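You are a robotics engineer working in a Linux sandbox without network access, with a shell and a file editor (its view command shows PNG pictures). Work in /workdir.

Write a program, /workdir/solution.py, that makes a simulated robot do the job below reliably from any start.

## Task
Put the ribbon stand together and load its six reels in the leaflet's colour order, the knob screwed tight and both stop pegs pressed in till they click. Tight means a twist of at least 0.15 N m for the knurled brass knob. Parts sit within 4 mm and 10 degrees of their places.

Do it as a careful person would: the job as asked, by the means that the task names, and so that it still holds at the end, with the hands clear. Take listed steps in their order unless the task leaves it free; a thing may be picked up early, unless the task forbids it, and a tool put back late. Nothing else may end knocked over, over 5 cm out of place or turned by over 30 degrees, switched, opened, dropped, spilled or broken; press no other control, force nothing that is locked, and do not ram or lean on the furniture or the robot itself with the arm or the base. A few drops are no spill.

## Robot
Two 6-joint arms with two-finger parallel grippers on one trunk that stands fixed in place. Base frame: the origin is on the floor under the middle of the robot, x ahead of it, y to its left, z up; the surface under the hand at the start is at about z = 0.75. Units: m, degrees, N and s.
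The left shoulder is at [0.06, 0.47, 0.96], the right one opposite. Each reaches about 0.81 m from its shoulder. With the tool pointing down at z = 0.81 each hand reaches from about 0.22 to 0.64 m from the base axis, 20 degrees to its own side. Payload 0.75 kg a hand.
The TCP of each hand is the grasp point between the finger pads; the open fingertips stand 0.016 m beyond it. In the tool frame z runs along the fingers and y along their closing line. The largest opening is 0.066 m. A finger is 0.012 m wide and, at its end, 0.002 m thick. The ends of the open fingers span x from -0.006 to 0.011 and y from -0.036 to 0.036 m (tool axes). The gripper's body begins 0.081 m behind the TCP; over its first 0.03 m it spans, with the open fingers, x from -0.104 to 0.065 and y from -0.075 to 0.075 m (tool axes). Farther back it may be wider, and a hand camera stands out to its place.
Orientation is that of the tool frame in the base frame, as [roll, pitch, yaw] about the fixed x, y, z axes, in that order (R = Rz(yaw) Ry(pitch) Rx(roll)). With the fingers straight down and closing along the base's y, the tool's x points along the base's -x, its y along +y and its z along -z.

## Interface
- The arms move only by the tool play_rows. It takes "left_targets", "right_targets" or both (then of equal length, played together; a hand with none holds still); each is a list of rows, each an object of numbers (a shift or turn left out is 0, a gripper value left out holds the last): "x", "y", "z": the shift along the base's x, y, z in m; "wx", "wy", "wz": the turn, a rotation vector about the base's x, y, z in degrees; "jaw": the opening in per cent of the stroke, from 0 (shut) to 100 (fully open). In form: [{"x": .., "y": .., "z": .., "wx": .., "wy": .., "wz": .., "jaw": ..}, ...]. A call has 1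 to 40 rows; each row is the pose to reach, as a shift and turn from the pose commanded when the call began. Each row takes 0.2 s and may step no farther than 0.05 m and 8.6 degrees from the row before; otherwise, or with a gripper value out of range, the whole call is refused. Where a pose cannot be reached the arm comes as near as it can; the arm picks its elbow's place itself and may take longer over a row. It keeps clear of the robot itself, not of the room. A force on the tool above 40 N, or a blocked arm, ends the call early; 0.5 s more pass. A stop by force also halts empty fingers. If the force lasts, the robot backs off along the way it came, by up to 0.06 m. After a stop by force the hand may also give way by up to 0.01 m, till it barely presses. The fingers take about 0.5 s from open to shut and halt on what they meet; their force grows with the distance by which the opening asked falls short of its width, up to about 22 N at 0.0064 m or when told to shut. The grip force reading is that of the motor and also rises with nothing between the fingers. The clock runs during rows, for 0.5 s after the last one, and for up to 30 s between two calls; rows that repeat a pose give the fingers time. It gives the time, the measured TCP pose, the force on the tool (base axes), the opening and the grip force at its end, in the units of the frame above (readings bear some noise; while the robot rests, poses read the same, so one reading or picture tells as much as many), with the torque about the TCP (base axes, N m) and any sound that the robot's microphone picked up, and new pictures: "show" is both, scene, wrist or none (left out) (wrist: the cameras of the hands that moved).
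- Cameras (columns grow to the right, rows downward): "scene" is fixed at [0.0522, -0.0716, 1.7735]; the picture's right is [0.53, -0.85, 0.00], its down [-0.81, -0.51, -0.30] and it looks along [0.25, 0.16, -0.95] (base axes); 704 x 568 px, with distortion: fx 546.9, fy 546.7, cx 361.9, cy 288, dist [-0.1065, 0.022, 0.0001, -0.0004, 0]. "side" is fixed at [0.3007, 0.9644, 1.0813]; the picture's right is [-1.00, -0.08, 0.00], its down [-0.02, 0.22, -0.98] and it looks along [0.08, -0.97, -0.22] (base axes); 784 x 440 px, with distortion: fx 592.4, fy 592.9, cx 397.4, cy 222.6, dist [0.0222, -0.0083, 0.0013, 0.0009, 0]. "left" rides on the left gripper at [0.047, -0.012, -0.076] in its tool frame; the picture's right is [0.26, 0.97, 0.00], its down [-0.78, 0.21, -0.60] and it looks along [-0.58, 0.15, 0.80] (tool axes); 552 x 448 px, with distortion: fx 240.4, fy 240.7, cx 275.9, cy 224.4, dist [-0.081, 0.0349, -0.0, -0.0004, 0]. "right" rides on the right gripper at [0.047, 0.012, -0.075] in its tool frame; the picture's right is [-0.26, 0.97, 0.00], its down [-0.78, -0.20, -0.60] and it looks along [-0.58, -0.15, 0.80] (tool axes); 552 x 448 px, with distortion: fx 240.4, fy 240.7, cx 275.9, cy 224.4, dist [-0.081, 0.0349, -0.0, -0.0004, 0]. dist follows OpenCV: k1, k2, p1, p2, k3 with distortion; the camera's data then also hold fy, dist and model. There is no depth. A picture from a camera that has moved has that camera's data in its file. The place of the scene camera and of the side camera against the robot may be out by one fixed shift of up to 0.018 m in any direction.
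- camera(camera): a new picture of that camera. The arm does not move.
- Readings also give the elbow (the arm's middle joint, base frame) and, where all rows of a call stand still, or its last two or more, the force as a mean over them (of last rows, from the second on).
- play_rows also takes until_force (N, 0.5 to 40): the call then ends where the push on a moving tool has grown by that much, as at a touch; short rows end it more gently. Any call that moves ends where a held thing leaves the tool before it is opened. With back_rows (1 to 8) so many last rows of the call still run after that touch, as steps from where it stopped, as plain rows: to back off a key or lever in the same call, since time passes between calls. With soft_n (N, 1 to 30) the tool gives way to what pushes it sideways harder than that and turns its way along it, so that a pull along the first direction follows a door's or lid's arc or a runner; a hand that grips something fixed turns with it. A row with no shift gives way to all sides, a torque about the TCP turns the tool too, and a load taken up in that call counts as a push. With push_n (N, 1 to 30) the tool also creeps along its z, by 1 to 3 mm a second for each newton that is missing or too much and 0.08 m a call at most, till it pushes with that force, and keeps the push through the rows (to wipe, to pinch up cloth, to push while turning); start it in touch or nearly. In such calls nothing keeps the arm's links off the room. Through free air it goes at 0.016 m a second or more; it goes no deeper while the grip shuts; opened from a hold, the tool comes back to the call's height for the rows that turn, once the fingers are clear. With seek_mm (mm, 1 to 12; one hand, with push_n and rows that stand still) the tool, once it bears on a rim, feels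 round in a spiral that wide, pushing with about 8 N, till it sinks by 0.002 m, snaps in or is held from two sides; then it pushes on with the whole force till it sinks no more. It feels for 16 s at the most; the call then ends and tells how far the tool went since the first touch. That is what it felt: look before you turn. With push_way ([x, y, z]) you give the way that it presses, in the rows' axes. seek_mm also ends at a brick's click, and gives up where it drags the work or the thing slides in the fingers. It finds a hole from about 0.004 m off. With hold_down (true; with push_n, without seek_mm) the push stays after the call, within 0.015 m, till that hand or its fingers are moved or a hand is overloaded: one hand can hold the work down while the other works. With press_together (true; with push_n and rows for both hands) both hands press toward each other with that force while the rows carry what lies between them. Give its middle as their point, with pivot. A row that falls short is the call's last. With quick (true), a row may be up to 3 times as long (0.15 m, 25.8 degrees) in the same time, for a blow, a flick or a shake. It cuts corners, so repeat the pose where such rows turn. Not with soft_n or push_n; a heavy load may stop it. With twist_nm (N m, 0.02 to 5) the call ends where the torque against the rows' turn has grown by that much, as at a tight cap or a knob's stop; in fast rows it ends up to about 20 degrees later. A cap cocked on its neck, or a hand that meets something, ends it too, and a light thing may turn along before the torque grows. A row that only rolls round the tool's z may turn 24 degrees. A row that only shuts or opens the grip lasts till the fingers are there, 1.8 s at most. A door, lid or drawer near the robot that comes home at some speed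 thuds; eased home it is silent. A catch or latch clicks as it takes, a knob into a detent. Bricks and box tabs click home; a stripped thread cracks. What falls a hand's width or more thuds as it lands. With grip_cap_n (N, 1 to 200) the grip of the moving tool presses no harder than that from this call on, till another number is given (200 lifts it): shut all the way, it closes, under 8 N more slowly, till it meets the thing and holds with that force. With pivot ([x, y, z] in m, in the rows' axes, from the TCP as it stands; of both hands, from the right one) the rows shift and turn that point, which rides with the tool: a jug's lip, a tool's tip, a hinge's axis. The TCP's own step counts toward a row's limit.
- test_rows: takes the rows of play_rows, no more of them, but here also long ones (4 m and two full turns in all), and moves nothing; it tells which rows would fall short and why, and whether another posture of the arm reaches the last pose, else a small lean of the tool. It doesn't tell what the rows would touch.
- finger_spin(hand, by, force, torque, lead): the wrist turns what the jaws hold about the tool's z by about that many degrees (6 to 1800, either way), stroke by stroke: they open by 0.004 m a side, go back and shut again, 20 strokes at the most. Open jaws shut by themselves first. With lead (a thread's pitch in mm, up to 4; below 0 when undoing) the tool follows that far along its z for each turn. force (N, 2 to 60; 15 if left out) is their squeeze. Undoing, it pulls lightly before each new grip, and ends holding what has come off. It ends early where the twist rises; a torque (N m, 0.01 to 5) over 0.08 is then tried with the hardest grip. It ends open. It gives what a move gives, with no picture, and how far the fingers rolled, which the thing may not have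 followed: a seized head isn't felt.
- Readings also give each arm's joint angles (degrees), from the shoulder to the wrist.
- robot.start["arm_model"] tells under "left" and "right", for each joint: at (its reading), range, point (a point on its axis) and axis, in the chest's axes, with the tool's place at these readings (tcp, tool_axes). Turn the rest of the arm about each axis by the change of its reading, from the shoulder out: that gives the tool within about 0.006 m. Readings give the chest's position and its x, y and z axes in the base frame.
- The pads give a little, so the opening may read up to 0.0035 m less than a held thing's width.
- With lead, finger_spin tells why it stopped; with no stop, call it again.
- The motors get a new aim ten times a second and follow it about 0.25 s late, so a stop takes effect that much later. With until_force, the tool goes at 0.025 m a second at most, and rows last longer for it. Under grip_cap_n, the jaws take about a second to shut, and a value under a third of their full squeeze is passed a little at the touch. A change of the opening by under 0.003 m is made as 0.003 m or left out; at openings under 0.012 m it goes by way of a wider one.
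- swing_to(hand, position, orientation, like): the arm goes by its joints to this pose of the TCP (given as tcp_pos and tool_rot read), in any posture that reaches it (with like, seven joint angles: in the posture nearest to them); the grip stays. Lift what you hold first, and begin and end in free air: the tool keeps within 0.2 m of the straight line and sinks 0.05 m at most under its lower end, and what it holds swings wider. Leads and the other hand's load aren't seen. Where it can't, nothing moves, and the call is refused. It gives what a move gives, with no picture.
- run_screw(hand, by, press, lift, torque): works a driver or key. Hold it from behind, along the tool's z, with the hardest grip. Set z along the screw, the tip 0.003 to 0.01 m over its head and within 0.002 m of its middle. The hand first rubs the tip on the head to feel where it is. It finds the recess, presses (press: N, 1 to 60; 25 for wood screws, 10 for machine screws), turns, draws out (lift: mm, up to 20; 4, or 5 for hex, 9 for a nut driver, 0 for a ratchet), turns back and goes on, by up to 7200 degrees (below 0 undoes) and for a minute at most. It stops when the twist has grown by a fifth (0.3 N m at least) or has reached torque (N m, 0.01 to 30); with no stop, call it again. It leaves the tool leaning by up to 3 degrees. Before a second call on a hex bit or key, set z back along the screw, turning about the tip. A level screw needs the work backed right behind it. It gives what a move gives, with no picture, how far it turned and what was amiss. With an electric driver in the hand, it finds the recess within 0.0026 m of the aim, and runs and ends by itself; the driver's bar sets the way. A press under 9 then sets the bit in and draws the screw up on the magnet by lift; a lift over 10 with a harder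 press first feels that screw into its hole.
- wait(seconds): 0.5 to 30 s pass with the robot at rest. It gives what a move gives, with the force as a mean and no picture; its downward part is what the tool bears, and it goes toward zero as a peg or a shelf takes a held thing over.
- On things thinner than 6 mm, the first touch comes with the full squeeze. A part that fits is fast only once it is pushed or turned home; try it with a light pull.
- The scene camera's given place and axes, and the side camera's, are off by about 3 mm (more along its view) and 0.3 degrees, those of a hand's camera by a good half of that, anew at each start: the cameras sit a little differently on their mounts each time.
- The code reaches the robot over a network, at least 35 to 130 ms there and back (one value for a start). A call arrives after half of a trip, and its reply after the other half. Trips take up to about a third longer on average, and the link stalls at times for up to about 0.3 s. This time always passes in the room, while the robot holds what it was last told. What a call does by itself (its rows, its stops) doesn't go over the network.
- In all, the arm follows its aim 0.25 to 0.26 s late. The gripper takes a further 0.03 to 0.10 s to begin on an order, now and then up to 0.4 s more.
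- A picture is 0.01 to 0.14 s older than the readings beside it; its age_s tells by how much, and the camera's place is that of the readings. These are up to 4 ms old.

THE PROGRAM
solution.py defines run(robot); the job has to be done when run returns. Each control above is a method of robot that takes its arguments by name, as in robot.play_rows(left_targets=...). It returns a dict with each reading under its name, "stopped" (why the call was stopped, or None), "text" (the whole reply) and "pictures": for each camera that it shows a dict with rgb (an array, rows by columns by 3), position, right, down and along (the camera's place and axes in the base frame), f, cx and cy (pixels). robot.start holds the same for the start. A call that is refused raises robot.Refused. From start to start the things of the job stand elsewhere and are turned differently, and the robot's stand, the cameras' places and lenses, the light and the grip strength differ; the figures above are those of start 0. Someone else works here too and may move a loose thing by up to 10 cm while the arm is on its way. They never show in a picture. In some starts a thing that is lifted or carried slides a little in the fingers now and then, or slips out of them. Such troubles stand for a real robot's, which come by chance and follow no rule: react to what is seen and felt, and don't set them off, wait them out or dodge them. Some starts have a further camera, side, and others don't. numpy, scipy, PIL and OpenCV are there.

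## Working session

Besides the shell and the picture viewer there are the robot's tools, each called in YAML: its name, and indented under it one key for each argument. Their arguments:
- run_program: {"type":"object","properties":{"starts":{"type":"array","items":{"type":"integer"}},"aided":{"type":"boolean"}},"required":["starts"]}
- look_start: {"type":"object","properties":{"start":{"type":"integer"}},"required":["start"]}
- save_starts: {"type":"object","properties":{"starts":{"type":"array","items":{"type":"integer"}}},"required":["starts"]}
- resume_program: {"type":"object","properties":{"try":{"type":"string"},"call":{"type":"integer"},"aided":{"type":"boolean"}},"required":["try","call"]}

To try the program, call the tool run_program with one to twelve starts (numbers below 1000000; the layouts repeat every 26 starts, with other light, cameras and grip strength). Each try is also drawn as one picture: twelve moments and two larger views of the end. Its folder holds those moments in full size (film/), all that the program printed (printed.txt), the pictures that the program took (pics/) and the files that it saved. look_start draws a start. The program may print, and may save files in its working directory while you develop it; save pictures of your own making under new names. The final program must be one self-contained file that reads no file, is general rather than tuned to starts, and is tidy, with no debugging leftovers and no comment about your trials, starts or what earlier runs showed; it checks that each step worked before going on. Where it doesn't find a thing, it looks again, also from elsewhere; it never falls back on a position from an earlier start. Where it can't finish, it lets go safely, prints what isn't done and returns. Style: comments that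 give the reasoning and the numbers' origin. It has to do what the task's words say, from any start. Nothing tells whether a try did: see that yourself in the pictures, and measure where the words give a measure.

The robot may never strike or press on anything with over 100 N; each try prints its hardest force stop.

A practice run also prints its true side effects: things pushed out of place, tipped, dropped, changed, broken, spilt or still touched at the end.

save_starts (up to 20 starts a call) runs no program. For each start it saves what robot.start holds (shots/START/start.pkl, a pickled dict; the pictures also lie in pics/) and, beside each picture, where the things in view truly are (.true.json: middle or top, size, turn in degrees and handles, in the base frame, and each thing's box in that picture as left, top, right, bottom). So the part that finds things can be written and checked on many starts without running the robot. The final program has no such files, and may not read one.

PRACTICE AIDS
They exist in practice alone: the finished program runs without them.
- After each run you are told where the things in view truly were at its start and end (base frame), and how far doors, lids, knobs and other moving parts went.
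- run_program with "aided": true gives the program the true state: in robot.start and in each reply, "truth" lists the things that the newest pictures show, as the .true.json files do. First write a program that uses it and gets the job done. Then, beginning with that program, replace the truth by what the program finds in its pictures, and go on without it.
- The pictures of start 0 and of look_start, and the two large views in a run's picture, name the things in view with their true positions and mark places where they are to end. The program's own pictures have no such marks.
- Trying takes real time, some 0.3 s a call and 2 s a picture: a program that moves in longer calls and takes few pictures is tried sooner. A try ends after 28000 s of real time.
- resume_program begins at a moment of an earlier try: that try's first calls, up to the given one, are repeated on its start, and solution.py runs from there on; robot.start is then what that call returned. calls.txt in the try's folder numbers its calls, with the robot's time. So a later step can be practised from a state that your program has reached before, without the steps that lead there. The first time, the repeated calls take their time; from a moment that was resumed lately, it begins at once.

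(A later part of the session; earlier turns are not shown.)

```bash
cd /workdir && cat src/a_geom.py src/b_fit.py src/c_parts.py
```

```text
import copy
import math
from itertools import combinations

import cv2
import numpy as np
from scipy import ndimage
from scipy.linalg import block_diag
from scipy.optimize import least_squares
from scipy.spatial.transform import Rotation

# ---------------------------------------------------------------------------
# Geometry helpers. A pose is a 4 x 4 matrix; lengths in m, angles in degrees.
# ---------------------------------------------------------------------------
UP = np.array([0.0, 0.0, 1.0])


def vec(*values):
    return np.array(values, float)


def norm(v):
    return math.sqrt(float(np.dot(v, v)))


def unit(v):
    return np.asarray(v, float) / max(norm(v), 1e-12)


def wrap(angle):
    return (angle + 180.0) % 360.0 - 180.0


def heading(angle):
    return vec(math.cos(math.radians(angle)), math.sin(math.radians(angle)), 0.0)


def bearing(v):
    return math.degrees(math.atan2(v[1], v[0]))


def angle_between(a, b):
    return math.degrees(math.acos(max(-1.0, min(1.0, unit(a) @ unit(b)))))


def rot(rotvec):
    return cv2.Rodrigues(np.radians(np.asarray(rotvec, float)))[0]


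def rotvec(R):
    return Rotation.from_matrix(R).as_rotvec(degrees=True)


def rot_y(angle):
    c, s = math.cos(math.radians(angle)), math.sin(math.radians(angle))
    return np.array([[c, 0, s], [0, 1, 0], [-s, 0, c]])


def rot_z(angle):
    c, s = math.cos(math.radians(angle)), math.sin(math.radians(angle))
    return np.array([[c, -s, 0], [s, c, 0], [0, 0, 1]])


def turn_onto(a, b):
    """The smallest rotation that takes direction a to direction b."""
    return rot(unit(np.cross(a, b)) * angle_between(a, b))


def pose(R=None, p=(0, 0, 0)):
    T = np.eye(4)
    if R is not None:
        T[:3, :3] = R
    T[:3, 3] = p
    return T


def inv(T):
    return pose(T[:3, :3].T, -T[:3, :3].T @ T[:3, 3])


def apply(T, points):
    return np.asarray(points, float) @ T[:3, :3].T + T[:3, 3]


def shifted(T, shift):
    return pose(T[:3, :3], T[:3, 3] + shift)


def between(A, B, share):
    """The pose that lies `share` of the way from A to B."""
    return pose(rot(share * rotvec(B[:3, :3] @ A[:3, :3].T)) @ A[:3, :3], A[:3, 3] + share * (B[:3, 3] - A[:3, 3]))


def gap(A, B):
    """Distance and angle between two poses."""
    return norm(A[:3, 3] - B[:3, 3]), norm(rotvec(A[:3, :3] @ B[:3, :3].T))


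def frame(z, x):
    """Rotation whose z axis is z and whose x axis lies as near to x as it can."""
    z = unit(z)
    x = unit(np.asarray(x, float) - z * (z @ x))
    return np.column_stack([x, np.cross(z, x), z])


# ---------------------------------------------------------------------------
# Arm kinematics. Link lengths and ranges are those of robot.start["arm_model"];
# its third joint is locked and left out.
# ---------------------------------------------------------------------------
SIDE = {"left": 1.0, "right": -1.0}
UPPER_ARM = vec(0.0595, 0.0, 0.3)
FOREARM = 0.3
WRIST_TO_TCP = 0.2
JOINT_LOW = vec(-175, -104, 2, -175, -105, -175)
JOINT_HIGH = vec(175, 70, 178, 175, 126, 175)


def shoulder(hand):
    return vec(0.06, 0.47 * SIDE[hand], 0.96)


def forward(hand, q):
    """Tool pose, elbow and wrist for six joint angles."""
    s = SIDE[hand]
    R = rot_z(-s * q[0])
    elbow = shoulder(hand) + R @ rot_y(q[1]) @ UPPER_ARM
    R = R @ rot_y(q[1] + q[2])
    wrist = elbow + FOREARM * R[:, 2]
    R = R @ rot_z(-s * q[3]) @ rot_y(q[4]) @ rot_z(-s * q[5])
    return pose(R, wrist + WRIST_TO_TCP * R[:, 2]), elbow, wrist


def inverse(hand, T):
    """The elbow-up posture with the wrist bent forward that reaches T (ranges unchecked), or None."""
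    s = SIDE[hand]
    w = T[:3, 3] - WRIST_TO_TCP * T[:3, 2] - shoulder(hand)
    upper, reach = norm(UPPER_ARM), norm(w)
    if not 0.15 < reach < upper + FOREARM - 0.001:
        return None
    crank = math.degrees(math.atan2(UPPER_ARM[0], UPPER_ARM[2]))
    bend = math.degrees(math.acos((reach ** 2 - upper ** 2 - FOREARM ** 2) / (2 * upper * FOREARM)))
    lead = math.degrees(math.acos((reach ** 2 + upper ** 2 - FOREARM ** 2) / (2 * upper * reach)))
    waist, lift, elbow = -s * bearing(w), angle_between(w, UP) - lead - crank, bend + crank
    M = (rot_z(-s * waist) @ rot_y(lift + elbow)).T @ T[:3, :3]
    spin = math.degrees(math.atan2(M[2, 1], -M[2, 0]))
    return vec(waist, lift, elbow, -s * bearing(M[:, 2]), angle_between(M[:, 2], UP), -s * spin)


# ---------------------------------------------------------------------------
# Pictures, and fitting the edges of a known shape to them.
# ---------------------------------------------------------------------------
class Picture:
    """One camera picture with its lens and the place that the robot gives for it."""

    def __init__(self, data):
        self.rgb = np.asarray(data["rgb"], np.float32)
        self.soft = cv2.GaussianBlur(self.rgb, (0, 0), 0.7)
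        self.height, self.width = self.rgb.shape[:2]
        self.f = float(data["f"])
        self.K = np.array([[self.f, 0, data["cx"]], [0, data.get("fy", self.f), data["cy"]], [0, 0, 1]])
        self.dist = np.array(data.get("dist", np.zeros(5)), float)
        self.place = pose(frame(data["along"], data["right"]), data["position"])
        self.hidden = np.zeros((self.height, self.width), bool)

    def showing(self, rgb):
        """The same view with other pixels, and nothing masked."""
        other = copy.copy(self)
        other.rgb, other.soft, other.hidden = rgb, cv2.GaussianBlur(rgb, (0, 0), 0.7), np.zeros_like(self.hidden)
        return other

    def project(self, points):
        """Pixels of points given in the camera's axes."""
        points = np.asarray(points, float)
        xy = np.clip(points[..., :2] / np.maximum(points[..., 2:], 1e-4), -2.5, 2.5)
        x, y = xy[..., 0], xy[..., 1]
        k1, k2, p1, p2, k3 = self.dist
        r2 = x * x + y * y
        gain = 1 + r2 * (k1 + r2 * (k2 + r2 * k3))
        u = x * gain + 2 * p1 * x * y + p2 * (r2 + 2 * x * x)
        v = y * gain + 2 * p2 * x * y + p1 * (r2 + 2 * y * y)
        return np.stack([self.K[0, 0] * u + self.K[0, 2], self.K[1, 1] * v + self.K[1, 2]], -1)

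    def rays(self, pixels):
        """Directions (z = 1) in the camera's axes for pixels."""
        xy = cv2.undistortPoints(np.asarray(pixels, float).reshape(-1, 1, 2), self.K, self.dist)[:, 0]
        return np.column_stack([xy, np.ones(len(xy))])

    def sample(self, image, pixels):
        pixels = np.asarray(pixels, np.float32)
        return cv2.remap(image, pixels[..., 0], pixels[..., 1], cv2.INTER_LINEAR, borderMode=cv2.BORDER_REPLICATE)

    def shows(self, pixels):
        """Which pixels lie inside the picture and off the fingers."""
        u, v = np.rint(pixels[..., 0]).astype(int), np.rint(pixels[..., 1]).astype(int)
        inside = (u > 2) & (v > 2) & (u < self.width - 3) & (v < self.height - 3)
        return inside & ~self.hidden[np.clip(v, 0, self.height - 1), np.clip(u, 0, self.width - 1)]


# Which way the colour (R, G, B) changes on leaving one stuff for another (None: whatever is
# behind, mostly the grey table). Red against blue tells wood from grey without heeding shadows.
ANY_STEP = vec(0, 0, 0)
LIGHTER = vec(0.45, 0.45, 0.45)
COOLER = vec(-1.0, 0.2, 0.8)


def colour_step(inside, outside):
    if inside == outside:
        return ANY_STEP
    if (inside, outside) == ("beech", "walnut"):
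        return -LIGHTER
    if inside == "steel":
        return -COOLER if outside else ANY_STEP
    if inside == "brass":
        return vec(-0.3, -0.5, 1.0) if outside is None else ANY_STEP
    if inside in ("walnut", "beech") and outside in (None, "card", "steel"):
        return COOLER
    return ANY_STEP


class Shape:
    """A part as boxes and round rods along its own axes, with flat marks on their faces."""

    def __init__(self, spacing):
        self.spacing = spacing
        self.solids = []
        self.fixed = []

    def _add(self, points, along, face_a, face_b, out, solid, step):
        columns = [np.broadcast_to(c, points.shape) for c in (points, along, face_a, face_b, out, step)]
        self.fixed.append(np.column_stack(columns + [np.full(len(points), solid)]))

    def _between(self, a, b):
        count = max(2, int(norm(b - a) / self.spacing))
        return a + np.outer((np.arange(count) + 0.5) / count, b - a)

    def _around(self, axis, radius):
        count = max(20, int(2 * math.pi * radius / self.spacing))
        turn = np.arange(count) * 2 * math.pi / count
        radial = np.zeros((count, 3))
        radial[:, (axis + 1) % 3], radial[:, (axis + 2) % 3] = np.cos(turn), np.sin(turn)
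        return radial, np.cross(np.eye(3)[axis], radial)

    def box(self, low, high, stuff, edges=True):
        ends = np.array([low, high], float)
        self.solids.append(dict(low=ends[0], high=ends[1], stuff=stuff, axis=None))
        for i, j, k in ((0, 1, 2), (1, 2, 0), (2, 0, 1)) if edges else ():
            for a, b in ((0, 0), (0, 1), (1, 0), (1, 1)):
                line = ends.copy()
                line[:, j], line[:, k] = ends[a, j], ends[b, k]
                face_a, face_b = np.eye(3)[j] * (2 * a - 1), np.eye(3)[k] * (2 * b - 1)
                self._add(self._between(*line), np.eye(3)[i], face_a, face_b, face_a + face_b,
                          len(self.solids) - 1, ANY_STEP)

    def rod(self, axis, start, length, radius, stuff, rims=(0, 1), sides=True):
        start = np.array(start, float)
        direction = np.eye(3)[axis]
        self.solids.append(dict(low=start, high=start + length * direction, stuff=stuff, axis=axis,
                                radius=radius, sides=sides))
        radial, along = self._around(axis, radius)
        for end in rims:
            cap = direction * (2 * end - 1)
            self._add(start + end * length * direction + radius * radial, along, cap, radial, cap + radial,
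                      len(self.solids) - 1, ANY_STEP)

    def ring(self, centre, axis, facing, radius, step):
        """A circle drawn on a face; `step` is the change of colour going outward."""
        radial, along = self._around(axis, radius)
        face = facing * np.eye(3)[axis]
        self._add(np.array(centre, float) + radius * radial, along, face, face, radial, -1, step)

    def line(self, a, b, face, out, step):
        """A straight edge drawn on a face; `step` is the change of colour going toward `out`."""
        self._add(self._between(a, b), unit(b - a), face, face, unit(out), -1, step)

    def patch(self, centre, half_a, half_b, face, step):
        """A rectangle drawn on a face."""
        centre, half_a, half_b = (np.array(v, float) for v in (centre, half_a, half_b))
        for out, along in ((half_a, half_b), (-half_a, half_b), (half_b, half_a), (-half_b, half_a)):
            self.line(centre + out - along, centre + out + along, face, out, step)

    def spans(self, eye, rays):
        """Where each ray (eye + t * ray) enters and leaves each solid; row 0 stands for no solid."""
        rays = np.where(np.abs(rays) < 1e-9, 1e-9, rays)
        enter, leave = [np.full(len(rays), np.inf)], [np.full(len(rays), -np.inf)]
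        for s in self.solids:
            t = np.stack([(s["low"] - eye) / rays, (s["high"] - eye) / rays])
            if s["axis"] is None:
                near, far = t.min(0).max(1), t.max(0).min(1)
            else:
                across = [k for k in range(3) if k != s["axis"]]
                o, d = (eye - s["low"])[across], rays[:, across]
                a, b = (d * d).sum(1), d @ o
                root = b * b - a * (o @ o - s["radius"] ** 2)
                half = np.where(root > 0, np.sqrt(np.abs(root)), -1.0)
                near = np.maximum((-b - half) / a, t.min(0)[:, s["axis"]])
                far = np.minimum((-b + half) / a, t.max(0)[:, s["axis"]])
            hit = (far > near) & (far > 0)
            enter.append(np.where(hit, near, np.inf))
            leave.append(np.where(hit, far, -np.inf))
        return np.array(enter), np.array(leave)

    def hides(self, eye, points):
        """Which points lie behind the shape; a graze of under 1 mm is an edge of its own."""
        rays = points - eye
        length = np.linalg.norm(rays, axis=1)
        enter, leave = self.spans(eye, rays / length[:, None])
        return (np.minimum(leave, length) - enter > 0.001).any(0)

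    def edges(self, eye):
        """The edge points seen from `eye`: place, direction, outward side and colour step."""
        rows = list(self.fixed)
        for index, s in enumerate(self.solids):
            if s["axis"] is None or not s["sides"]:
                continue
            direction = np.eye(3)[s["axis"]]
            toward = (eye - s["low"]) * (1 - direction)
            cos = s["radius"] / norm(toward)
            for sign in (-1, 1) if cos < 1 else ():
                out = cos * unit(toward) + sign * math.sqrt(1 - cos * cos) * np.cross(direction, unit(toward))
                points = self._between(s["low"], s["high"]) + s["radius"] * out
                columns = (points, direction, toward, -toward, out, ANY_STEP)
                rows.append(np.column_stack([np.broadcast_to(c, points.shape) for c in columns]
                                            + [np.full(len(points), index)]))
        rows = np.vstack(rows)
        view = eye - rows[:, :3]
        view /= np.linalg.norm(view, axis=1)[:, None]
        front_a, front_b = (rows[:, 6:9] * view).sum(1), (rows[:, 9:12] * view).sum(1)
        keep = np.where(rows[:, 18] < 0, front_a > 0.15, (front_a > 0) | (front_b > 0))
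        keep &= np.abs((rows[:, 3:6] * view).sum(1)) < 0.97
        keep[keep] = ~self.hides(eye, rows[keep, :3])
        rows, outline = rows[keep], ((front_a > 0) != (front_b > 0))[keep]
        points, out, step = rows[:, :3], rows[:, 12:15], rows[:, 15:18].copy()
        behind = self.spans(eye, points + 0.0007 * out - eye)[0].argmin(0) - 1
        stuffs = [s["stuff"] for s in self.solids] + [None]
        for own, other in set(zip(rows[outline, 18].astype(int), behind[outline])):
            step[outline & (rows[:, 18] == own) & (behind == other)] = colour_step(stuffs[own], stuffs[other])
        return points, rows[:, 3:6], out, step


def visible_edges(picture, shape, X, screens=()):
    """Edge points of `shape` at pose X (camera axes), with their pixels and outward picture normals.

    `screens` are (shape, pose) pairs of other things that may stand in front.
    """
    points, along, out, step = shape.edges(inv(X)[:3, 3])
    seen = apply(X, points)
    pixels = picture.project(seen)
    keep = (seen[:, 2] > 0.02) & picture.shows(pixels)
    for other, Y in screens:
        keep &= ~other.hides(inv(Y)[:3, 3], apply(inv(Y), seen))
    points, along, out, step, pixels = (a[keep] for a in (points, along, out, step, pixels))
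    tangent = picture.project(apply(X, points + 1e-4 * along)) - pixels
    stretch = np.linalg.norm(tangent, axis=1) + 1e-9
    normal = tangent[:, ::-1] * (1, -1) / stretch[:, None]
    normal *= np.sign(((picture.project(apply(X, points + 1e-4 * out)) - pixels) * normal).sum(1) + 1e-12)[:, None]
    # Points closer than 3 px share their error, so they count for less; so do edges of unknown colours.
    weight = np.minimum(1.0, stretch * 1e4 * shape.spacing / 3.0) * np.where(step.any(1), 1.0, 0.5)
    return points, pixels, normal, step, weight


def edge_profiles(picture, pixels, normal, step, offsets):
    """How strongly the expected colour step shows at each offset along each normal."""
    spots = pixels[:, None] + offsets[None, :, None] * normal[:, None]
    side = normal[:, None, ::-1] * (1, -1)
    colours = sum(picture.sample(picture.soft, spots + k * side) for k in (-1, 0, 1)) / 3
    slope = np.gradient(colours, offsets, axis=1)
    response = np.where(step.any(1)[:, None], (slope * step[:, None]).sum(2), 0.6 * np.linalg.norm(slope, axis=2))
    return response * picture.shows(spots), colours.mean(2)


def twist(X, delta):
    """X moved by a turn (rad) and a shift (m) given in its own axes."""
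    return X @ pose(cv2.Rodrigues(delta[:3])[0], delta[3:])


class Fit:
    """A fitted pose, the share of the expected edges that were found, their amount and the pose's covariance."""

    def __init__(self, X, share=0.0, amount=0.0, covariance=None):
        self.X, self.share, self.amount, self.covariance = X, share, amount, covariance


def fit_shape(picture, shape, X, spread, reaches=(8, 5, 3, 2, 2), screens=(), prior=None):
    """Refine pose X (camera axes) so that the shape's edges lie on the picture's.

    `spread` gives how far the pose may stray from `prior` (X if left out): three turns in
    degrees and three shifts in m, in the shape's axes. `reaches` are the search widths in px.
    """
    prior = X if prior is None else prior
    stiffness = 1.0 / np.concatenate([np.radians(spread[:3]), spread[3:]]) ** 2
    result = Fit(X)
    for reach in reaches:
        points, pixels, normal, step, weight = visible_edges(picture, shape, X, screens)
        if len(points) < 8:
            return Fit(X)
        offsets = np.arange(-reach - 1, reach + 1.01, 0.5)
        response, light = edge_profiles(picture, pixels, normal, step, offsets)
        contrast = response / (light + 20.0)
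        peak = np.zeros(response.shape, bool)
        peak[:, 1:-1] = (response[:, 1:-1] >= response[:, :-2]) & (response[:, 1:-1] > response[:, 2:])
        # A step of 1.5 % of the brightness per px stands clear of the grain.
        merit = np.where(peak & (contrast > 0.015), contrast / (np.abs(contrast) + 0.06), 0.0)
        best = (merit * np.exp(-0.5 * (offsets / (0.8 * reach)) ** 2)).argmax(1).clip(1, len(offsets) - 2)
        rows = np.arange(len(best))
        a, b, c = (response[rows, best + k] for k in (-1, 0, 1))
        found = offsets[best] + 0.25 * np.clip((a - c) / np.minimum(a - 2 * b + c, -1e-6), -1, 1)
        trust = weight * merit[rows, best]
        goal = (pixels * normal).sum(1) + found
        probes = [twist(X, d) for d in np.eye(6) * 1e-5]
        J = np.column_stack([((picture.project(apply(P, points)) - pixels) * normal).sum(1) / 1e-5 for P in probes])
        for scale in (0.6 * reach, 0.4 * reach, 0.25 * reach):
            miss = goal - (picture.project(apply(X, points)) * normal).sum(1)
            w = trust / (1 + (miss / max(scale, 0.6)) ** 2) ** 2 / 0.5 ** 2
            away = inv(prior) @ X
            away = np.concatenate([cv2.Rodrigues(away[:3, :3])[0][:, 0], away[:3, :3].T @ away[:3, 3]])
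            H = J.T @ (J * w[:, None]) + np.diag(stiffness)
            X = twist(X, np.linalg.solve(H, J.T @ (w * miss) - stiffness * away))
        amount = float(weight[(trust > 0) & (np.abs(miss) < 1.0)].sum())
        result = Fit(X, amount / weight.sum(), amount, np.linalg.inv(H))
    return result


def slide_search(picture, shape, X, reach, screens=(), count=1):
    """Poses near X, turned about the camera, whose edges best meet the picture's within `reach` px."""
    points, pixels, normal, step, weight = visible_edges(picture, shape, X, screens)
    if len(points) < 8:
        return [X]
    every = slice(None, None, max(1, len(points) // 150))
    seen, normal, step, weight = apply(X, points[every]), normal[every], step[every], weight[every]
    image = cv2.GaussianBlur(picture.rgb, (0, 0), 1.8)
    scale = ~picture.hidden[..., None] / (image.mean(2, keepdims=True) + 20.0)
    slopes = [(np.gradient(image, axis=k) * scale).astype(np.float32) for k in (1, 0)]
    centre = unit(seen.mean(0))
    axes = frame(centre, (1, 0, 0))
    grid = np.arange(-reach, reach + 0.1, 2.0)
    turns = np.stack(np.meshgrid(grid, grid), -1).reshape(-1, 2) / picture.f
    turns = Rotation.from_rotvec(turns @ axes[:, :2].T).as_matrix()
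    spots = picture.project(seen @ turns.transpose(0, 2, 1))
    slope = sum(picture.sample(slopes[k], spots) * normal[:, k, None] for k in (0, 1))
    contrast = np.where(step.any(1), np.maximum((slope * step).sum(2), 0), 0.6 * np.linalg.norm(slope, axis=2))
    score = ((contrast / (contrast + 0.03)) @ weight).reshape(len(grid), -1)
    tops = np.flatnonzero(score == ndimage.maximum_filter(score, 5))
    return [pose(turns[k]) @ X for k in tops[np.argsort(-score.ravel()[tops])][:count]]


# ---------------------------------------------------------------------------
# The kit's parts and the robot's fingers, as measured in close pictures.
# ---------------------------------------------------------------------------
TABLE = 0.75
SEAT = 0.112        # top of the post, above the table
STUD_TOP = 0.138
BAR_AXIS = 0.120    # the seated bar's axis: the hub is 16 mm high
BAR_END = 0.113
PEG_HOLE = 0.104    # from the bar's middle
ROD_RADIUS = 0.006
REEL_RADIUS, REEL_WIDTH = 0.027, 0.024
KNOB_RADIUS, KNOB_HEIGHT = 0.0112, 0.016
PEG_RADIUS, PEG_HEAD, PEG_PIN = 0.006, 0.0155, 0.010


def add_bar(shape, height):
    shape.box((-0.013, -0.010, height - 0.008), (0.013, 0.010, height + 0.008), "beech")
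    for end in (-1, 1):
        # Each arm ends in a 3 mm chamfer; a thinner stub stands for it.
        shape.rod(0, (0.013 if end > 0 else -0.110, 0, height), 0.097, ROD_RADIUS, "beech", rims=())
        shape.rod(0, (0.110 if end > 0 else -BAR_END, 0, height), 0.003, 0.0037, "beech",
                  rims=(int(end > 0),), sides=False)
        shape.ring((end * PEG_HOLE, 0, height + 0.0059), 2, 1, 0.0018, LIGHTER)
    shape.ring((0, 0, height + 0.008), 2, 1, 0.0032, LIGHTER)


def bar_shape():
    """Origin in the middle of the hub, x along the bar, z along its holes."""
    shape = Shape(0.002)
    add_bar(shape, 0.0)
    return shape


def stand_shape(bar=False, knob=False, reels=()):
    """Origin under the post on the table, x along the plate, the label toward -y.

    `reels` are the x of the reels on the bar; they and the knob only hide things.
    """
    shape = Shape(0.002)
    shape.box((-0.0996, -0.0495, 0.0005), (0.0996, 0.0495, 0.020), "walnut")
    shape.box((-0.0119, -0.0169, 0.020), (0.0119, 0.0169, SEAT), "walnut")
    shape.box((-0.0119, -0.0169, SEAT), (0.0119, -0.011, 0.118), "walnut")
    shape.box((-0.0119, 0.011, SEAT), (0.0119, 0.0169, 0.118), "walnut")
    shape.patch((0, -0.035, 0.020), (0.0405, 0, 0), (0, 0.0072, 0), UP, -LIGHTER)
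    shape.patch((0, -0.0495, 0.010), (0.0405, 0, 0), (0, 0, 0.007), vec(0, -1, 0), -LIGHTER)
    if knob:
        shape.rod(2, (0, 0, BAR_AXIS + 0.008), KNOB_HEIGHT, KNOB_RADIUS, "brass", rims=(), sides=False)
    else:
        shape.rod(2, (0, 0, SEAT), STUD_TOP - SEAT, 0.0028, "steel", rims=(1,))
    if bar:
        add_bar(shape, BAR_AXIS)
    for x in reels:
        shape.rod(0, (x - REEL_WIDTH / 2, 0, BAR_AXIS - 0.001), REEL_WIDTH, REEL_RADIUS, "card", rims=(), sides=False)
    return shape


def reel_shape():
    """Origin in the middle, z along the bore. Each white flange bears a ring in the ribbon's colour."""
    shape = Shape(0.002)
    shape.rod(2, (0, 0, -REEL_WIDTH / 2), REEL_WIDTH, REEL_RADIUS, "card", rims=(), sides=False)
    for face in (-1, 1):
        centre = (0, 0, face * REEL_WIDTH / 2)
        shape.ring(centre, 2, face, REEL_RADIUS, ANY_STEP)
        shape.ring(centre, 2, face, 0.02275, LIGHTER)
        shape.ring(centre, 2, face, 0.013, -LIGHTER)
    return shape


def knob_shape():
    """Origin in the middle, the closed end toward +z."""
    shape = Shape(0.0012)
    shape.rod(2, (0, 0, -KNOB_HEIGHT / 2), KNOB_HEIGHT - 0.0008, KNOB_RADIUS, "brass")
    return shape


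def peg_shape():
    """Origin in the middle of the head, the pin toward -z."""
    shape = Shape(0.001)
    shape.rod(2, (0, 0, -PEG_HEAD / 2), PEG_HEAD, PEG_RADIUS, "walnut")
    shape.rod(2, (0, 0, -PEG_HEAD / 2 - PEG_PIN), PEG_PIN, 0.0013, "steel", rims=(0,))
    return shape


BAR, REEL, KNOB, PEG = bar_shape(), reel_shape(), knob_shape(), peg_shape()

# One finger as two convex pieces: x, distance outward of half the opening, z (tool axes).
# The inner faces toe in by 5 degrees, so the grip lies near the tips, 4 mm off the tool's z axis.
FINGER_BLADE = np.array([(-0.0004, 0, 0.016), (0.0094, 0, 0.016), (-0.0004, 0.002, 0.016), (0.0094, 0.002, 0.016),
                         (-0.024, 0.006, -0.053), (0.0215, 0.005, -0.036), (-0.024, 0.024, -0.053),
                         (0.0215, 0.021, -0.036), (0.0165, 0.012, -0.015)])
FINGER_ROOT = np.array([(x, y, z) for y in (0.006, 0.024) for x, z in (
    (0.021, -0.036), (0.029, -0.044), (0.032, -0.054), (0.029, -0.062), (-0.020, -0.080), (-0.024, -0.053))])


def on_finger(points, sign, width):
    return np.asarray(points) * (1, sign, 1) + (0, sign * width / 2, 0)


def finger_outline(width):
    """The fingers' straight edges that a hand camera sees dark against the table."""
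    shape = Shape(0.001)
    for sign in (-1, 1):
        back, front, heel, outer, shin = on_finger(
            [(-0.0004, 0, 0.016), (0.0094, 0, 0.016), (-0.0164, 0.0041, -0.030),
             (0.0088, 0.0018, 0.0135), (0.0165, 0.0114, -0.015)], sign, width)
        face = vec(0.5, -0.4 * sign, -0.7)
        shape.line(back + 0.05 * (heel - back), heel, face, vec(-1, -sign, 0), LIGHTER)
        shape.line(back + 0.1 * (front - back), back + 0.9 * (front - back), face, UP, LIGHTER)
        shape.line(outer + (0.0012, 0, 0), shin, face, vec(1, 0, 0), LIGHTER)
    return shape


def finger_mask(picture, mount, width):
    """The pixels that the fingers cover, with 3 px to spare."""
    mask = np.zeros(picture.hidden.shape, np.uint8)
    for sign in (-1, 1):
        for piece in (FINGER_BLADE, FINGER_ROOT):
            corners = apply(inv(mount), on_finger(piece, sign, width))
            share = np.linspace(0, 1, 5)[:, None, None, None]
            points = (share * corners[:, None] + (1 - share) * corners[None]).reshape(-1, 3)
            hull = cv2.convexHull(np.rint(picture.project(points[points[:, 2] > 0.004])).astype(np.int32))
            cv2.fillConvexPoly(mask, hull, 1)
    return cv2.dilate(mask, cv2.getStructuringElement(cv2.MORPH_ELLIPSE, (7, 7))) > 0
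```

```bash
cd /workdir && cat src/d_arm.py
```

```text
# ---------------------------------------------------------------------------
# Keeping clear: the arm as balls, everything else as boxes.
# ---------------------------------------------------------------------------
class Trouble(Exception):
    """A step did not work; the caller may look again and retry."""


class Obstacles:
    """Boxes given as (pose of the middle, half sizes), and balls (x, y, z, radius) for the other arm."""

    def __init__(self, boxes, balls=None):
        self.boxes, self.balls = list(boxes), balls
        self.axes = np.array([T[:3, :3] for T, _ in self.boxes])
        self.middles = np.array([T[:3, 3] @ T[:3, :3] for T, _ in self.boxes])
        self.halves = np.array([half for _, half in self.boxes], float)

    def clearance(self, balls):
        outside = np.abs(balls[:, :3] @ self.axes - self.middles[:, None]) - self.halves[:, None]
        distance = np.sqrt((np.maximum(outside, 0) ** 2).sum(2)) + np.minimum(outside.max(2), 0)
        least = float((distance - balls[:, 3]).min())
        if self.balls is not None:
            apart = np.linalg.norm(balls[:, None, :3] - self.balls[None, :, :3], axis=2)
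            # The robot stops its arms before they meet, so they keep a further 3 cm.
            least = min(least, float((apart - balls[:, None, 3] - self.balls[None, :, 3]).min()) - 0.03)
        return least


FINGER_BALLS = np.array([(0.004, 0.002, 0.012, 0.004), (0.004, 0.003, 0.003, 0.007), (0.003, 0.006, -0.011, 0.011),
                         (0.009, 0.012, -0.028, 0.011), (-0.006, 0.012, -0.028, 0.011),
                         (0.016, 0.014, -0.052, 0.017), (-0.008, 0.014, -0.052, 0.017), (0.0, 0.014, -0.072, 0.02)])


def gripper_balls(hand, width):
    """Fingers, rail, body, wrist, the small camera (+x) and the big bracket (-x), in tool axes."""
    fingers = [np.column_stack([on_finger(FINGER_BALLS[:, :3], sign, width), FINGER_BALLS[:, 3]]) for sign in (-1, 1)]
    lens = -0.012 * SIDE[hand]
    body = [(0.0, y, -0.098, 0.021) for y in (-0.057, -0.028, 0.0, 0.028, 0.057)] + [
        (-0.005, -0.02, -0.125, 0.033), (-0.005, 0.02, -0.125, 0.033), (-0.005, 0, -0.16, 0.036), (0, 0, -0.2, 0.045),
        (0.052, lens, -0.082, 0.015), (0.033, lens, -0.088, 0.009), (-0.045, 0, -0.135, 0.018),
        (-0.087, -0.009, -0.116, 0.02), (-0.087, 0.009, -0.116, 0.02), (-0.07, 0, -0.135, 0.024)]
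    return np.vstack(fingers + [body])


def moved_balls(T, balls):
    return np.column_stack([apply(T, balls[:, :3]), balls[:, 3]])


# ---------------------------------------------------------------------------
# One arm. Its joints read true but for a fixed offset each, which the pictures reveal;
# all poses here are true ones.
# ---------------------------------------------------------------------------
STROKE = 0.066
GRIP = vec(0.004, 0.0, 0.012)     # the middle of the pads' ends, in tool axes
NO_LOAD = np.zeros((0, 4))


class Arm:
    def __init__(self, cell, hand, start):
        self.cell, self.hand = cell, hand
        self.offset = np.zeros(6)
        self.load = NO_LOAD
        self.read(start)
        # `aim` is the posture last commanded; `bias` is how far the dead bands' edges lie off their usual place.
        self.bias = np.zeros((2, 6))
        self.aim = self.q + self.band(self.q).mean(0)
        self.given_mount = inv(forward(hand, self.q)[0]) @ Picture(start["pictures"][hand]).place
        self.mount = self.given_mount

    def read(self, reply):
        self.width = reply[self.hand + "_grip_width"]
        self.grip = reply[self.hand + "_grasp_force"]
        self.q = np.delete(np.array(reply[self.hand + "_joint angles"], float), 2)
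        turn = Rotation.from_euler("xyz", reply[self.hand + "_tool_rot"], degrees=True).as_matrix()
        self.refine(pose(turn, reply[self.hand + "_tcp_pos"]))

    def refine(self, T):
        """The angles read to 0.1 degree (1 mm at the hand), the pose to 0.1 mm: take the angles from it."""
        q = inverse(self.hand, T)
        if q is not None and np.abs(q - self.q).max() < 3.0:
            self.q = q

    def tool(self, q=None):
        return forward(self.hand, (self.q if q is None else q) + self.offset)[0]

    def posture(self, T, margin=4.0):
        """The readings at which the tool is at T, or None.

        Under 15 degrees of wrist bend the robot might flip the wrist; a nearly straight elbow
        (at 11 degrees) can't be steered outward.
        """
        q = inverse(self.hand, T)
        if q is None:
            return None
        q = wrap(q - self.offset)
        low = np.maximum(JOINT_LOW, (-180, -180, 16, -180, 11, -180)) + margin
        return q if np.all(q > low) and np.all(q < JOINT_HIGH - margin) else None

    def balls(self, q=None, width=None, load=None):
        T, elbow, wrist = forward(self.hand, (self.q if q is None else q) + self.offset)
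        hand = np.vstack([gripper_balls(self.hand, self.width if width is None else width),
                          self.load if load is None else load])
        forearm = [(*(wrist + share * (elbow - wrist)), radius) for share, radius in (
            (0.15, 0.047), (0.3, 0.04), (0.5, 0.025), (0.7, 0.03), (1.0, 0.045))]
        return np.vstack([moved_balls(T, hand), forearm])

    def band(self, q):
        """Command minus reading (degrees) at which each joint starts to turn down and up.

        The joints are springs with dry friction. At the shoulder, sag and friction grow
        with how far out the elbow and the wrist are; the figures are from small test moves.
        """
        _, elbow, wrist = forward(self.hand, q)
        out_elbow, out_wrist = (norm((p - shoulder(self.hand))[:2]) for p in (elbow, wrist))
        return self.bias + np.array([(-0.14, -0.4 - 4.7 * out_wrist, -0.78, -0.18, -0.28, -0.2),
                                     (0.14, 0.15 - 2.4 * out_elbow, 0.18, 0.22, 0.20, 0.22)])

    def aims(self, postures):
        """The commands that lead the joints through these postures, each dead band taken up."""
        q, slack, commands = self.q.copy(), self.aim - self.q, []
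        for goal in postures:
            low, high = self.band(goal)
            moves = np.abs(goal - q) > 0.1
            slack = np.clip(np.where(moves, np.where(goal > q, high, low), slack), low, high)
            q = np.where(moves, goal, q)
            commands.append(q + slack)
        return commands

    def play(self, commands, jaw=None, **options):
        """One call of rows through the commanded postures."""
        start = forward(self.hand, self.aim)[0]
        rows = []
        for command in commands:
            T = forward(self.hand, command)[0]
            values = np.concatenate([T[:3, 3] - start[:3, 3], rotvec(T[:3, :3] @ start[:3, :3].T)])
            rows.append(dict(zip(("x", "y", "z", "wx", "wy", "wz"), map(float, values))))
            if jaw is not None:
                rows[-1]["jaw"] = float(np.clip(100 * jaw / STROKE, 0, 100))
        reply = self.cell.call("play_rows", **{self.hand + "_targets": rows}, **options)
        self.aim = commands[-1]
        if reply["stopped"]:
            self.relax()
        return reply

    def swing(self, command):
        """Command a posture outright. Rows leave each joint some 0.2 degrees off its aim, this 0.05."""
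        T = forward(self.hand, command)[0]
        angles = Rotation.from_matrix(T[:3, :3]).as_euler("xyz", degrees=True)
        try:
            reply = self.cell.call("swing_to", hand=self.hand, position=T[:3, 3].tolist(),
                                   orientation=angles.tolist(), like=np.insert(command, 2, 0.0).tolist())
        except self.cell.robot.Refused:
            return self.play([command] * 2)
        self.aim = command
        return reply

    def relax(self):
        """Command the present posture, so that the arm bears on nothing."""
        self.swing(self.q + self.band(self.q).mean(0))

    def nudge(self, miss, turn, tip, weights):
        """One small step in free air that moves tool point `tip` by `miss` and turns the tool by `turn`.

        Each joint that moves brings its own error, more so when it reverses across its dead
        band, so the step is made with the set of joints that promises the least error.
        """
        now, before = self.tool(), self.q
        probes = [self.tool(before + 0.01 * d) for d in np.eye(6)]
        J = weights @ np.array([np.concatenate([apply(P, tip) - apply(now, tip), rotvec(P[:3, :3] @ now[:3, :3].T)])
                                for P in probes]).T / 0.01
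        wanted = weights @ np.concatenate([miss, turn])
        low, high = self.band(before)
        slack = self.aim - before

        def step_with(used):
            step = np.zeros(6)
            step[used] = np.linalg.solve(J[:, used].T @ J[:, used] + 0.05 * np.eye(len(used)), J[:, used].T @ wanted)
            doubt = np.where(step == 0, 0.0, 0.05 + 0.1 * np.abs(np.where(step > 0, high, low) - slack))
            return norm(J @ step - wanted) ** 2 + ((J * doubt) ** 2).sum(), step

        step = min((step_with(list(used)) for count in range(1, 7) for used in combinations(range(6), count)),
                   key=lambda choice: choice[0])[1]
        edge = np.where(step > 0, high, low)
        self.swing(np.where(step == 0, self.aim, before + step + edge))
        # What a joint falls short of its step shows where that edge of its dead band truly lies.
        stuck = (self.q - before) * np.sign(step) < 0.04
        surprise = np.where(step == 0, 0.0, self.aim - self.q - edge + 0.08 * np.sign(step) * stuck)
        self.bias[(step > 0).astype(int), np.arange(6)] += 0.7 * np.clip(surprise, -0.6, 0.6)
        self.bias = np.clip(self.bias, -0.8, 0.8)

    def follow(self, postures, jaw=None, rest=1, **options):
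        """Go through the postures, a row each, and stand for `rest` more rows."""
        commands = []
        for command in self.aims(postures):
            last = commands[-1] if commands else self.aim
            distance, angle = gap(forward(self.hand, last)[0], forward(self.hand, command)[0])
            parts = int(max(distance / 0.045, angle / 8.0)) + 1
            commands += [last + (command - last) * (k + 1) / parts for k in range(parts)]
        commands += [commands[-1]] * rest
        # A row's turn is counted from the call's start, so no call may turn the tool half a turn.
        for first in range(0, len(commands), 21):
            reply = self.play(commands[first:first + 21], jaw, **options)
            if reply["stopped"]:
                raise Trouble(f"the {self.hand} arm was stopped: {reply['stopped']}")
        return reply

    def line(self, A, B, step, margin=1.0):
        """Postures along the straight way from pose A to pose B, or None if it leaves the arm's range."""
        distance, angle = gap(A, B)
        count = int(max(distance / step, angle / 4.0)) + 1
        postures = [self.posture(between(A, B, (k + 1) / count), margin) for k in range(count)]
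        if any(q is None for q in postures) or any(np.abs(a - b).max() > 60 for a, b in zip(postures, postures[1:])):
            return None
        return postures

    def glide(self, T, step=0.008, **options):
        """Go straight to T, `step` m a row."""
        postures = self.line(self.tool(), T, step)
        if postures is None or np.abs(postures[0] - self.q).max() > 60:
            raise Trouble(f"the {self.hand} arm can't go straight to its goal")
        return self.follow(postures, **options)

    def settle(self, T, tip=GRIP, way=UP, within=0.0005, along=0.001, tries=7):
        """Bring the tool to T: its point `tip` to `within` across `way` and to `along` along it."""
        if gap(self.tool(), T)[0] > 0.02 or gap(self.tool(), T)[1] > 6.0:
            self.glide(T)
        axes = frame(way, np.roll(way, 1) + (0.1, 0.2, 0.4)).T
        weights = block_diag(axes / vec(within, within, along)[:, None], np.eye(3) / 1.2)
        for attempt in range(tries + 1):
            now = self.tool()
            miss, turn = apply(T, tip) - apply(now, tip), rotvec(T[:3, :3] @ now[:3, :3].T)
            error = weights @ np.concatenate([miss, turn])
            if max(norm(error[:2]), abs(error[2]), norm(error[3:])) < 1.0:
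                return True
            if attempt < tries:
                self.nudge(miss, turn, tip, weights)
        return False

    def set_jaw(self, width, rows=3, **options):
        return self.play([self.aim] * rows, jaw=width, **options)

    def route(self, goal, obstacles):
        """Postures that lead to the goal posture with 15 mm of room, or as much as the two ends have."""
        room = {id(q): min(0.015, obstacles.clearance(self.balls(q)) - 0.001) for q in (self.q, goal)}

        def leg(a, b):
            span = np.abs(b - a)
            count = int(max(span[:3].sum() / 2.5, span[3:].sum() / 6.0)) + 1
            for k in sorted(range(1, count), key=lambda k: abs(k - count / 2)):
                need = min(0.015, room.get(id(a), 1) + 0.002 * (k - 1), room.get(id(b), 1) + 0.002 * (count - k - 1))
                if obstacles.clearance(self.balls(a + (b - a) * k / count)) < need:
                    return False
            return True

        def raised(q, lift):
            # Drawing the shoulder back lifts the hand; the wrist makes up for it.
            return np.clip(q + (0, -lift, 0, 0, lift * math.cos(math.radians(q[3])), 0),
                           np.maximum(JOINT_LOW + 5, (-180, -180, 0, -180, 15, -180)), JOINT_HIGH - 5)

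        options = [[]] + [[raised(self.q, a)] * (a > 0) + [raised(goal, b)] * (b > 0) for a, b in (
            (8, 0), (0, 8), (8, 8), (16, 0), (0, 16), (16, 8), (8, 16), (16, 16), (25, 25), (35, 35))]
        generator = np.random.default_rng(0)
        for _ in range(150):
            ends = [raised(q + generator.normal(0, 1, 6) * (10, 0, 12, 12, 12, 15), generator.uniform(5, 35))
                    for q in (self.q, goal)]
            options.append(ends)
        for vias in options:
            corners = [self.q] + vias + [goal]
            if all(obstacles.clearance(self.balls(q)) > 0.015 for q in vias) and all(
                    leg(a, b) for a, b in zip(corners, corners[1:])):
                return corners
        raise Trouble(f"the {self.hand} arm finds no free way")

    def travel(self, goal, obstacles, jaw=None, pace=1.0):
        """Go by the joints to a posture, round the obstacles, easing in at the end."""
        corners = self.route(goal, obstacles)
        postures = []
        for a, b in zip(corners, corners[1:]):
            length = max(np.abs(b - a) / (5.0, 5.0, 7.0, 7.0, 8.0, 12.0))
            count = int(max(length, gap(self.tool(a), self.tool(b))[1] / 7.0) / pace) + 1
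            shares = (np.arange(count) + 1) / count
            if b is goal and count > 2:
                shares = np.concatenate([shares[:-1], 1 - vec(0.4, 0.1, 0) / count])
            postures += [a + (b - a) * share for share in shares]
        self.bias *= 0.5
        self.follow(postures, jaw)
        if np.abs(self.q - goal).max() > 8.0:
            raise Trouble(f"the {self.hand} arm did not get where it was sent")

    def look(self):
        """A picture of the hand's camera, with its true place and the fingers masked."""
        picture = Picture(self.cell.call("camera", camera=self.hand)["pictures"][self.hand])
        self.refine(picture.place @ inv(self.given_mount))
        picture.q = self.q
        picture.place = self.tool() @ self.mount
        picture.hidden = finger_mask(picture, self.mount, self.width)
        return picture

    def find_mount(self, pictures):
        """Where the camera truly sits, from the open fingers' outline; it may be 8 mm out along its view."""
        outline, spread = finger_outline(self.width), vec(0.05, 0.05, 0.05, 0.003, 0.003, 0.005)
        # The lightest of all views has the fingers on a light ground; cutting off the dark tones
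        # wipes out the edges between their own faces.
        lightest = np.max([picture.rgb for picture in pictures], axis=0)
        flat = pictures[0].showing(np.maximum(lightest, 0.5 * np.percentile(lightest, 75)))
        rough = max((fit_shape(flat, outline, inv(shifted(self.given_mount, (0, y, z))), spread, (10, 7, 4, 3),
                               prior=inv(self.given_mount))
                     for y in (-0.003, 0.0, 0.003) for z in (-0.005, 0.0, 0.005)), key=lambda fit: fit.share)
        fits = [fit_shape(picture.showing(picture.rgb), outline, rough.X, spread, (2, 2), prior=inv(self.given_mount))
                for picture in pictures]
        places = [inv(fit.X)[:3, 3] for fit in fits if fit.share > 0.7]
        if places:
            self.mount = pose(self.given_mount[:3, :3], np.median(places, axis=0))
        return bool(places)
```

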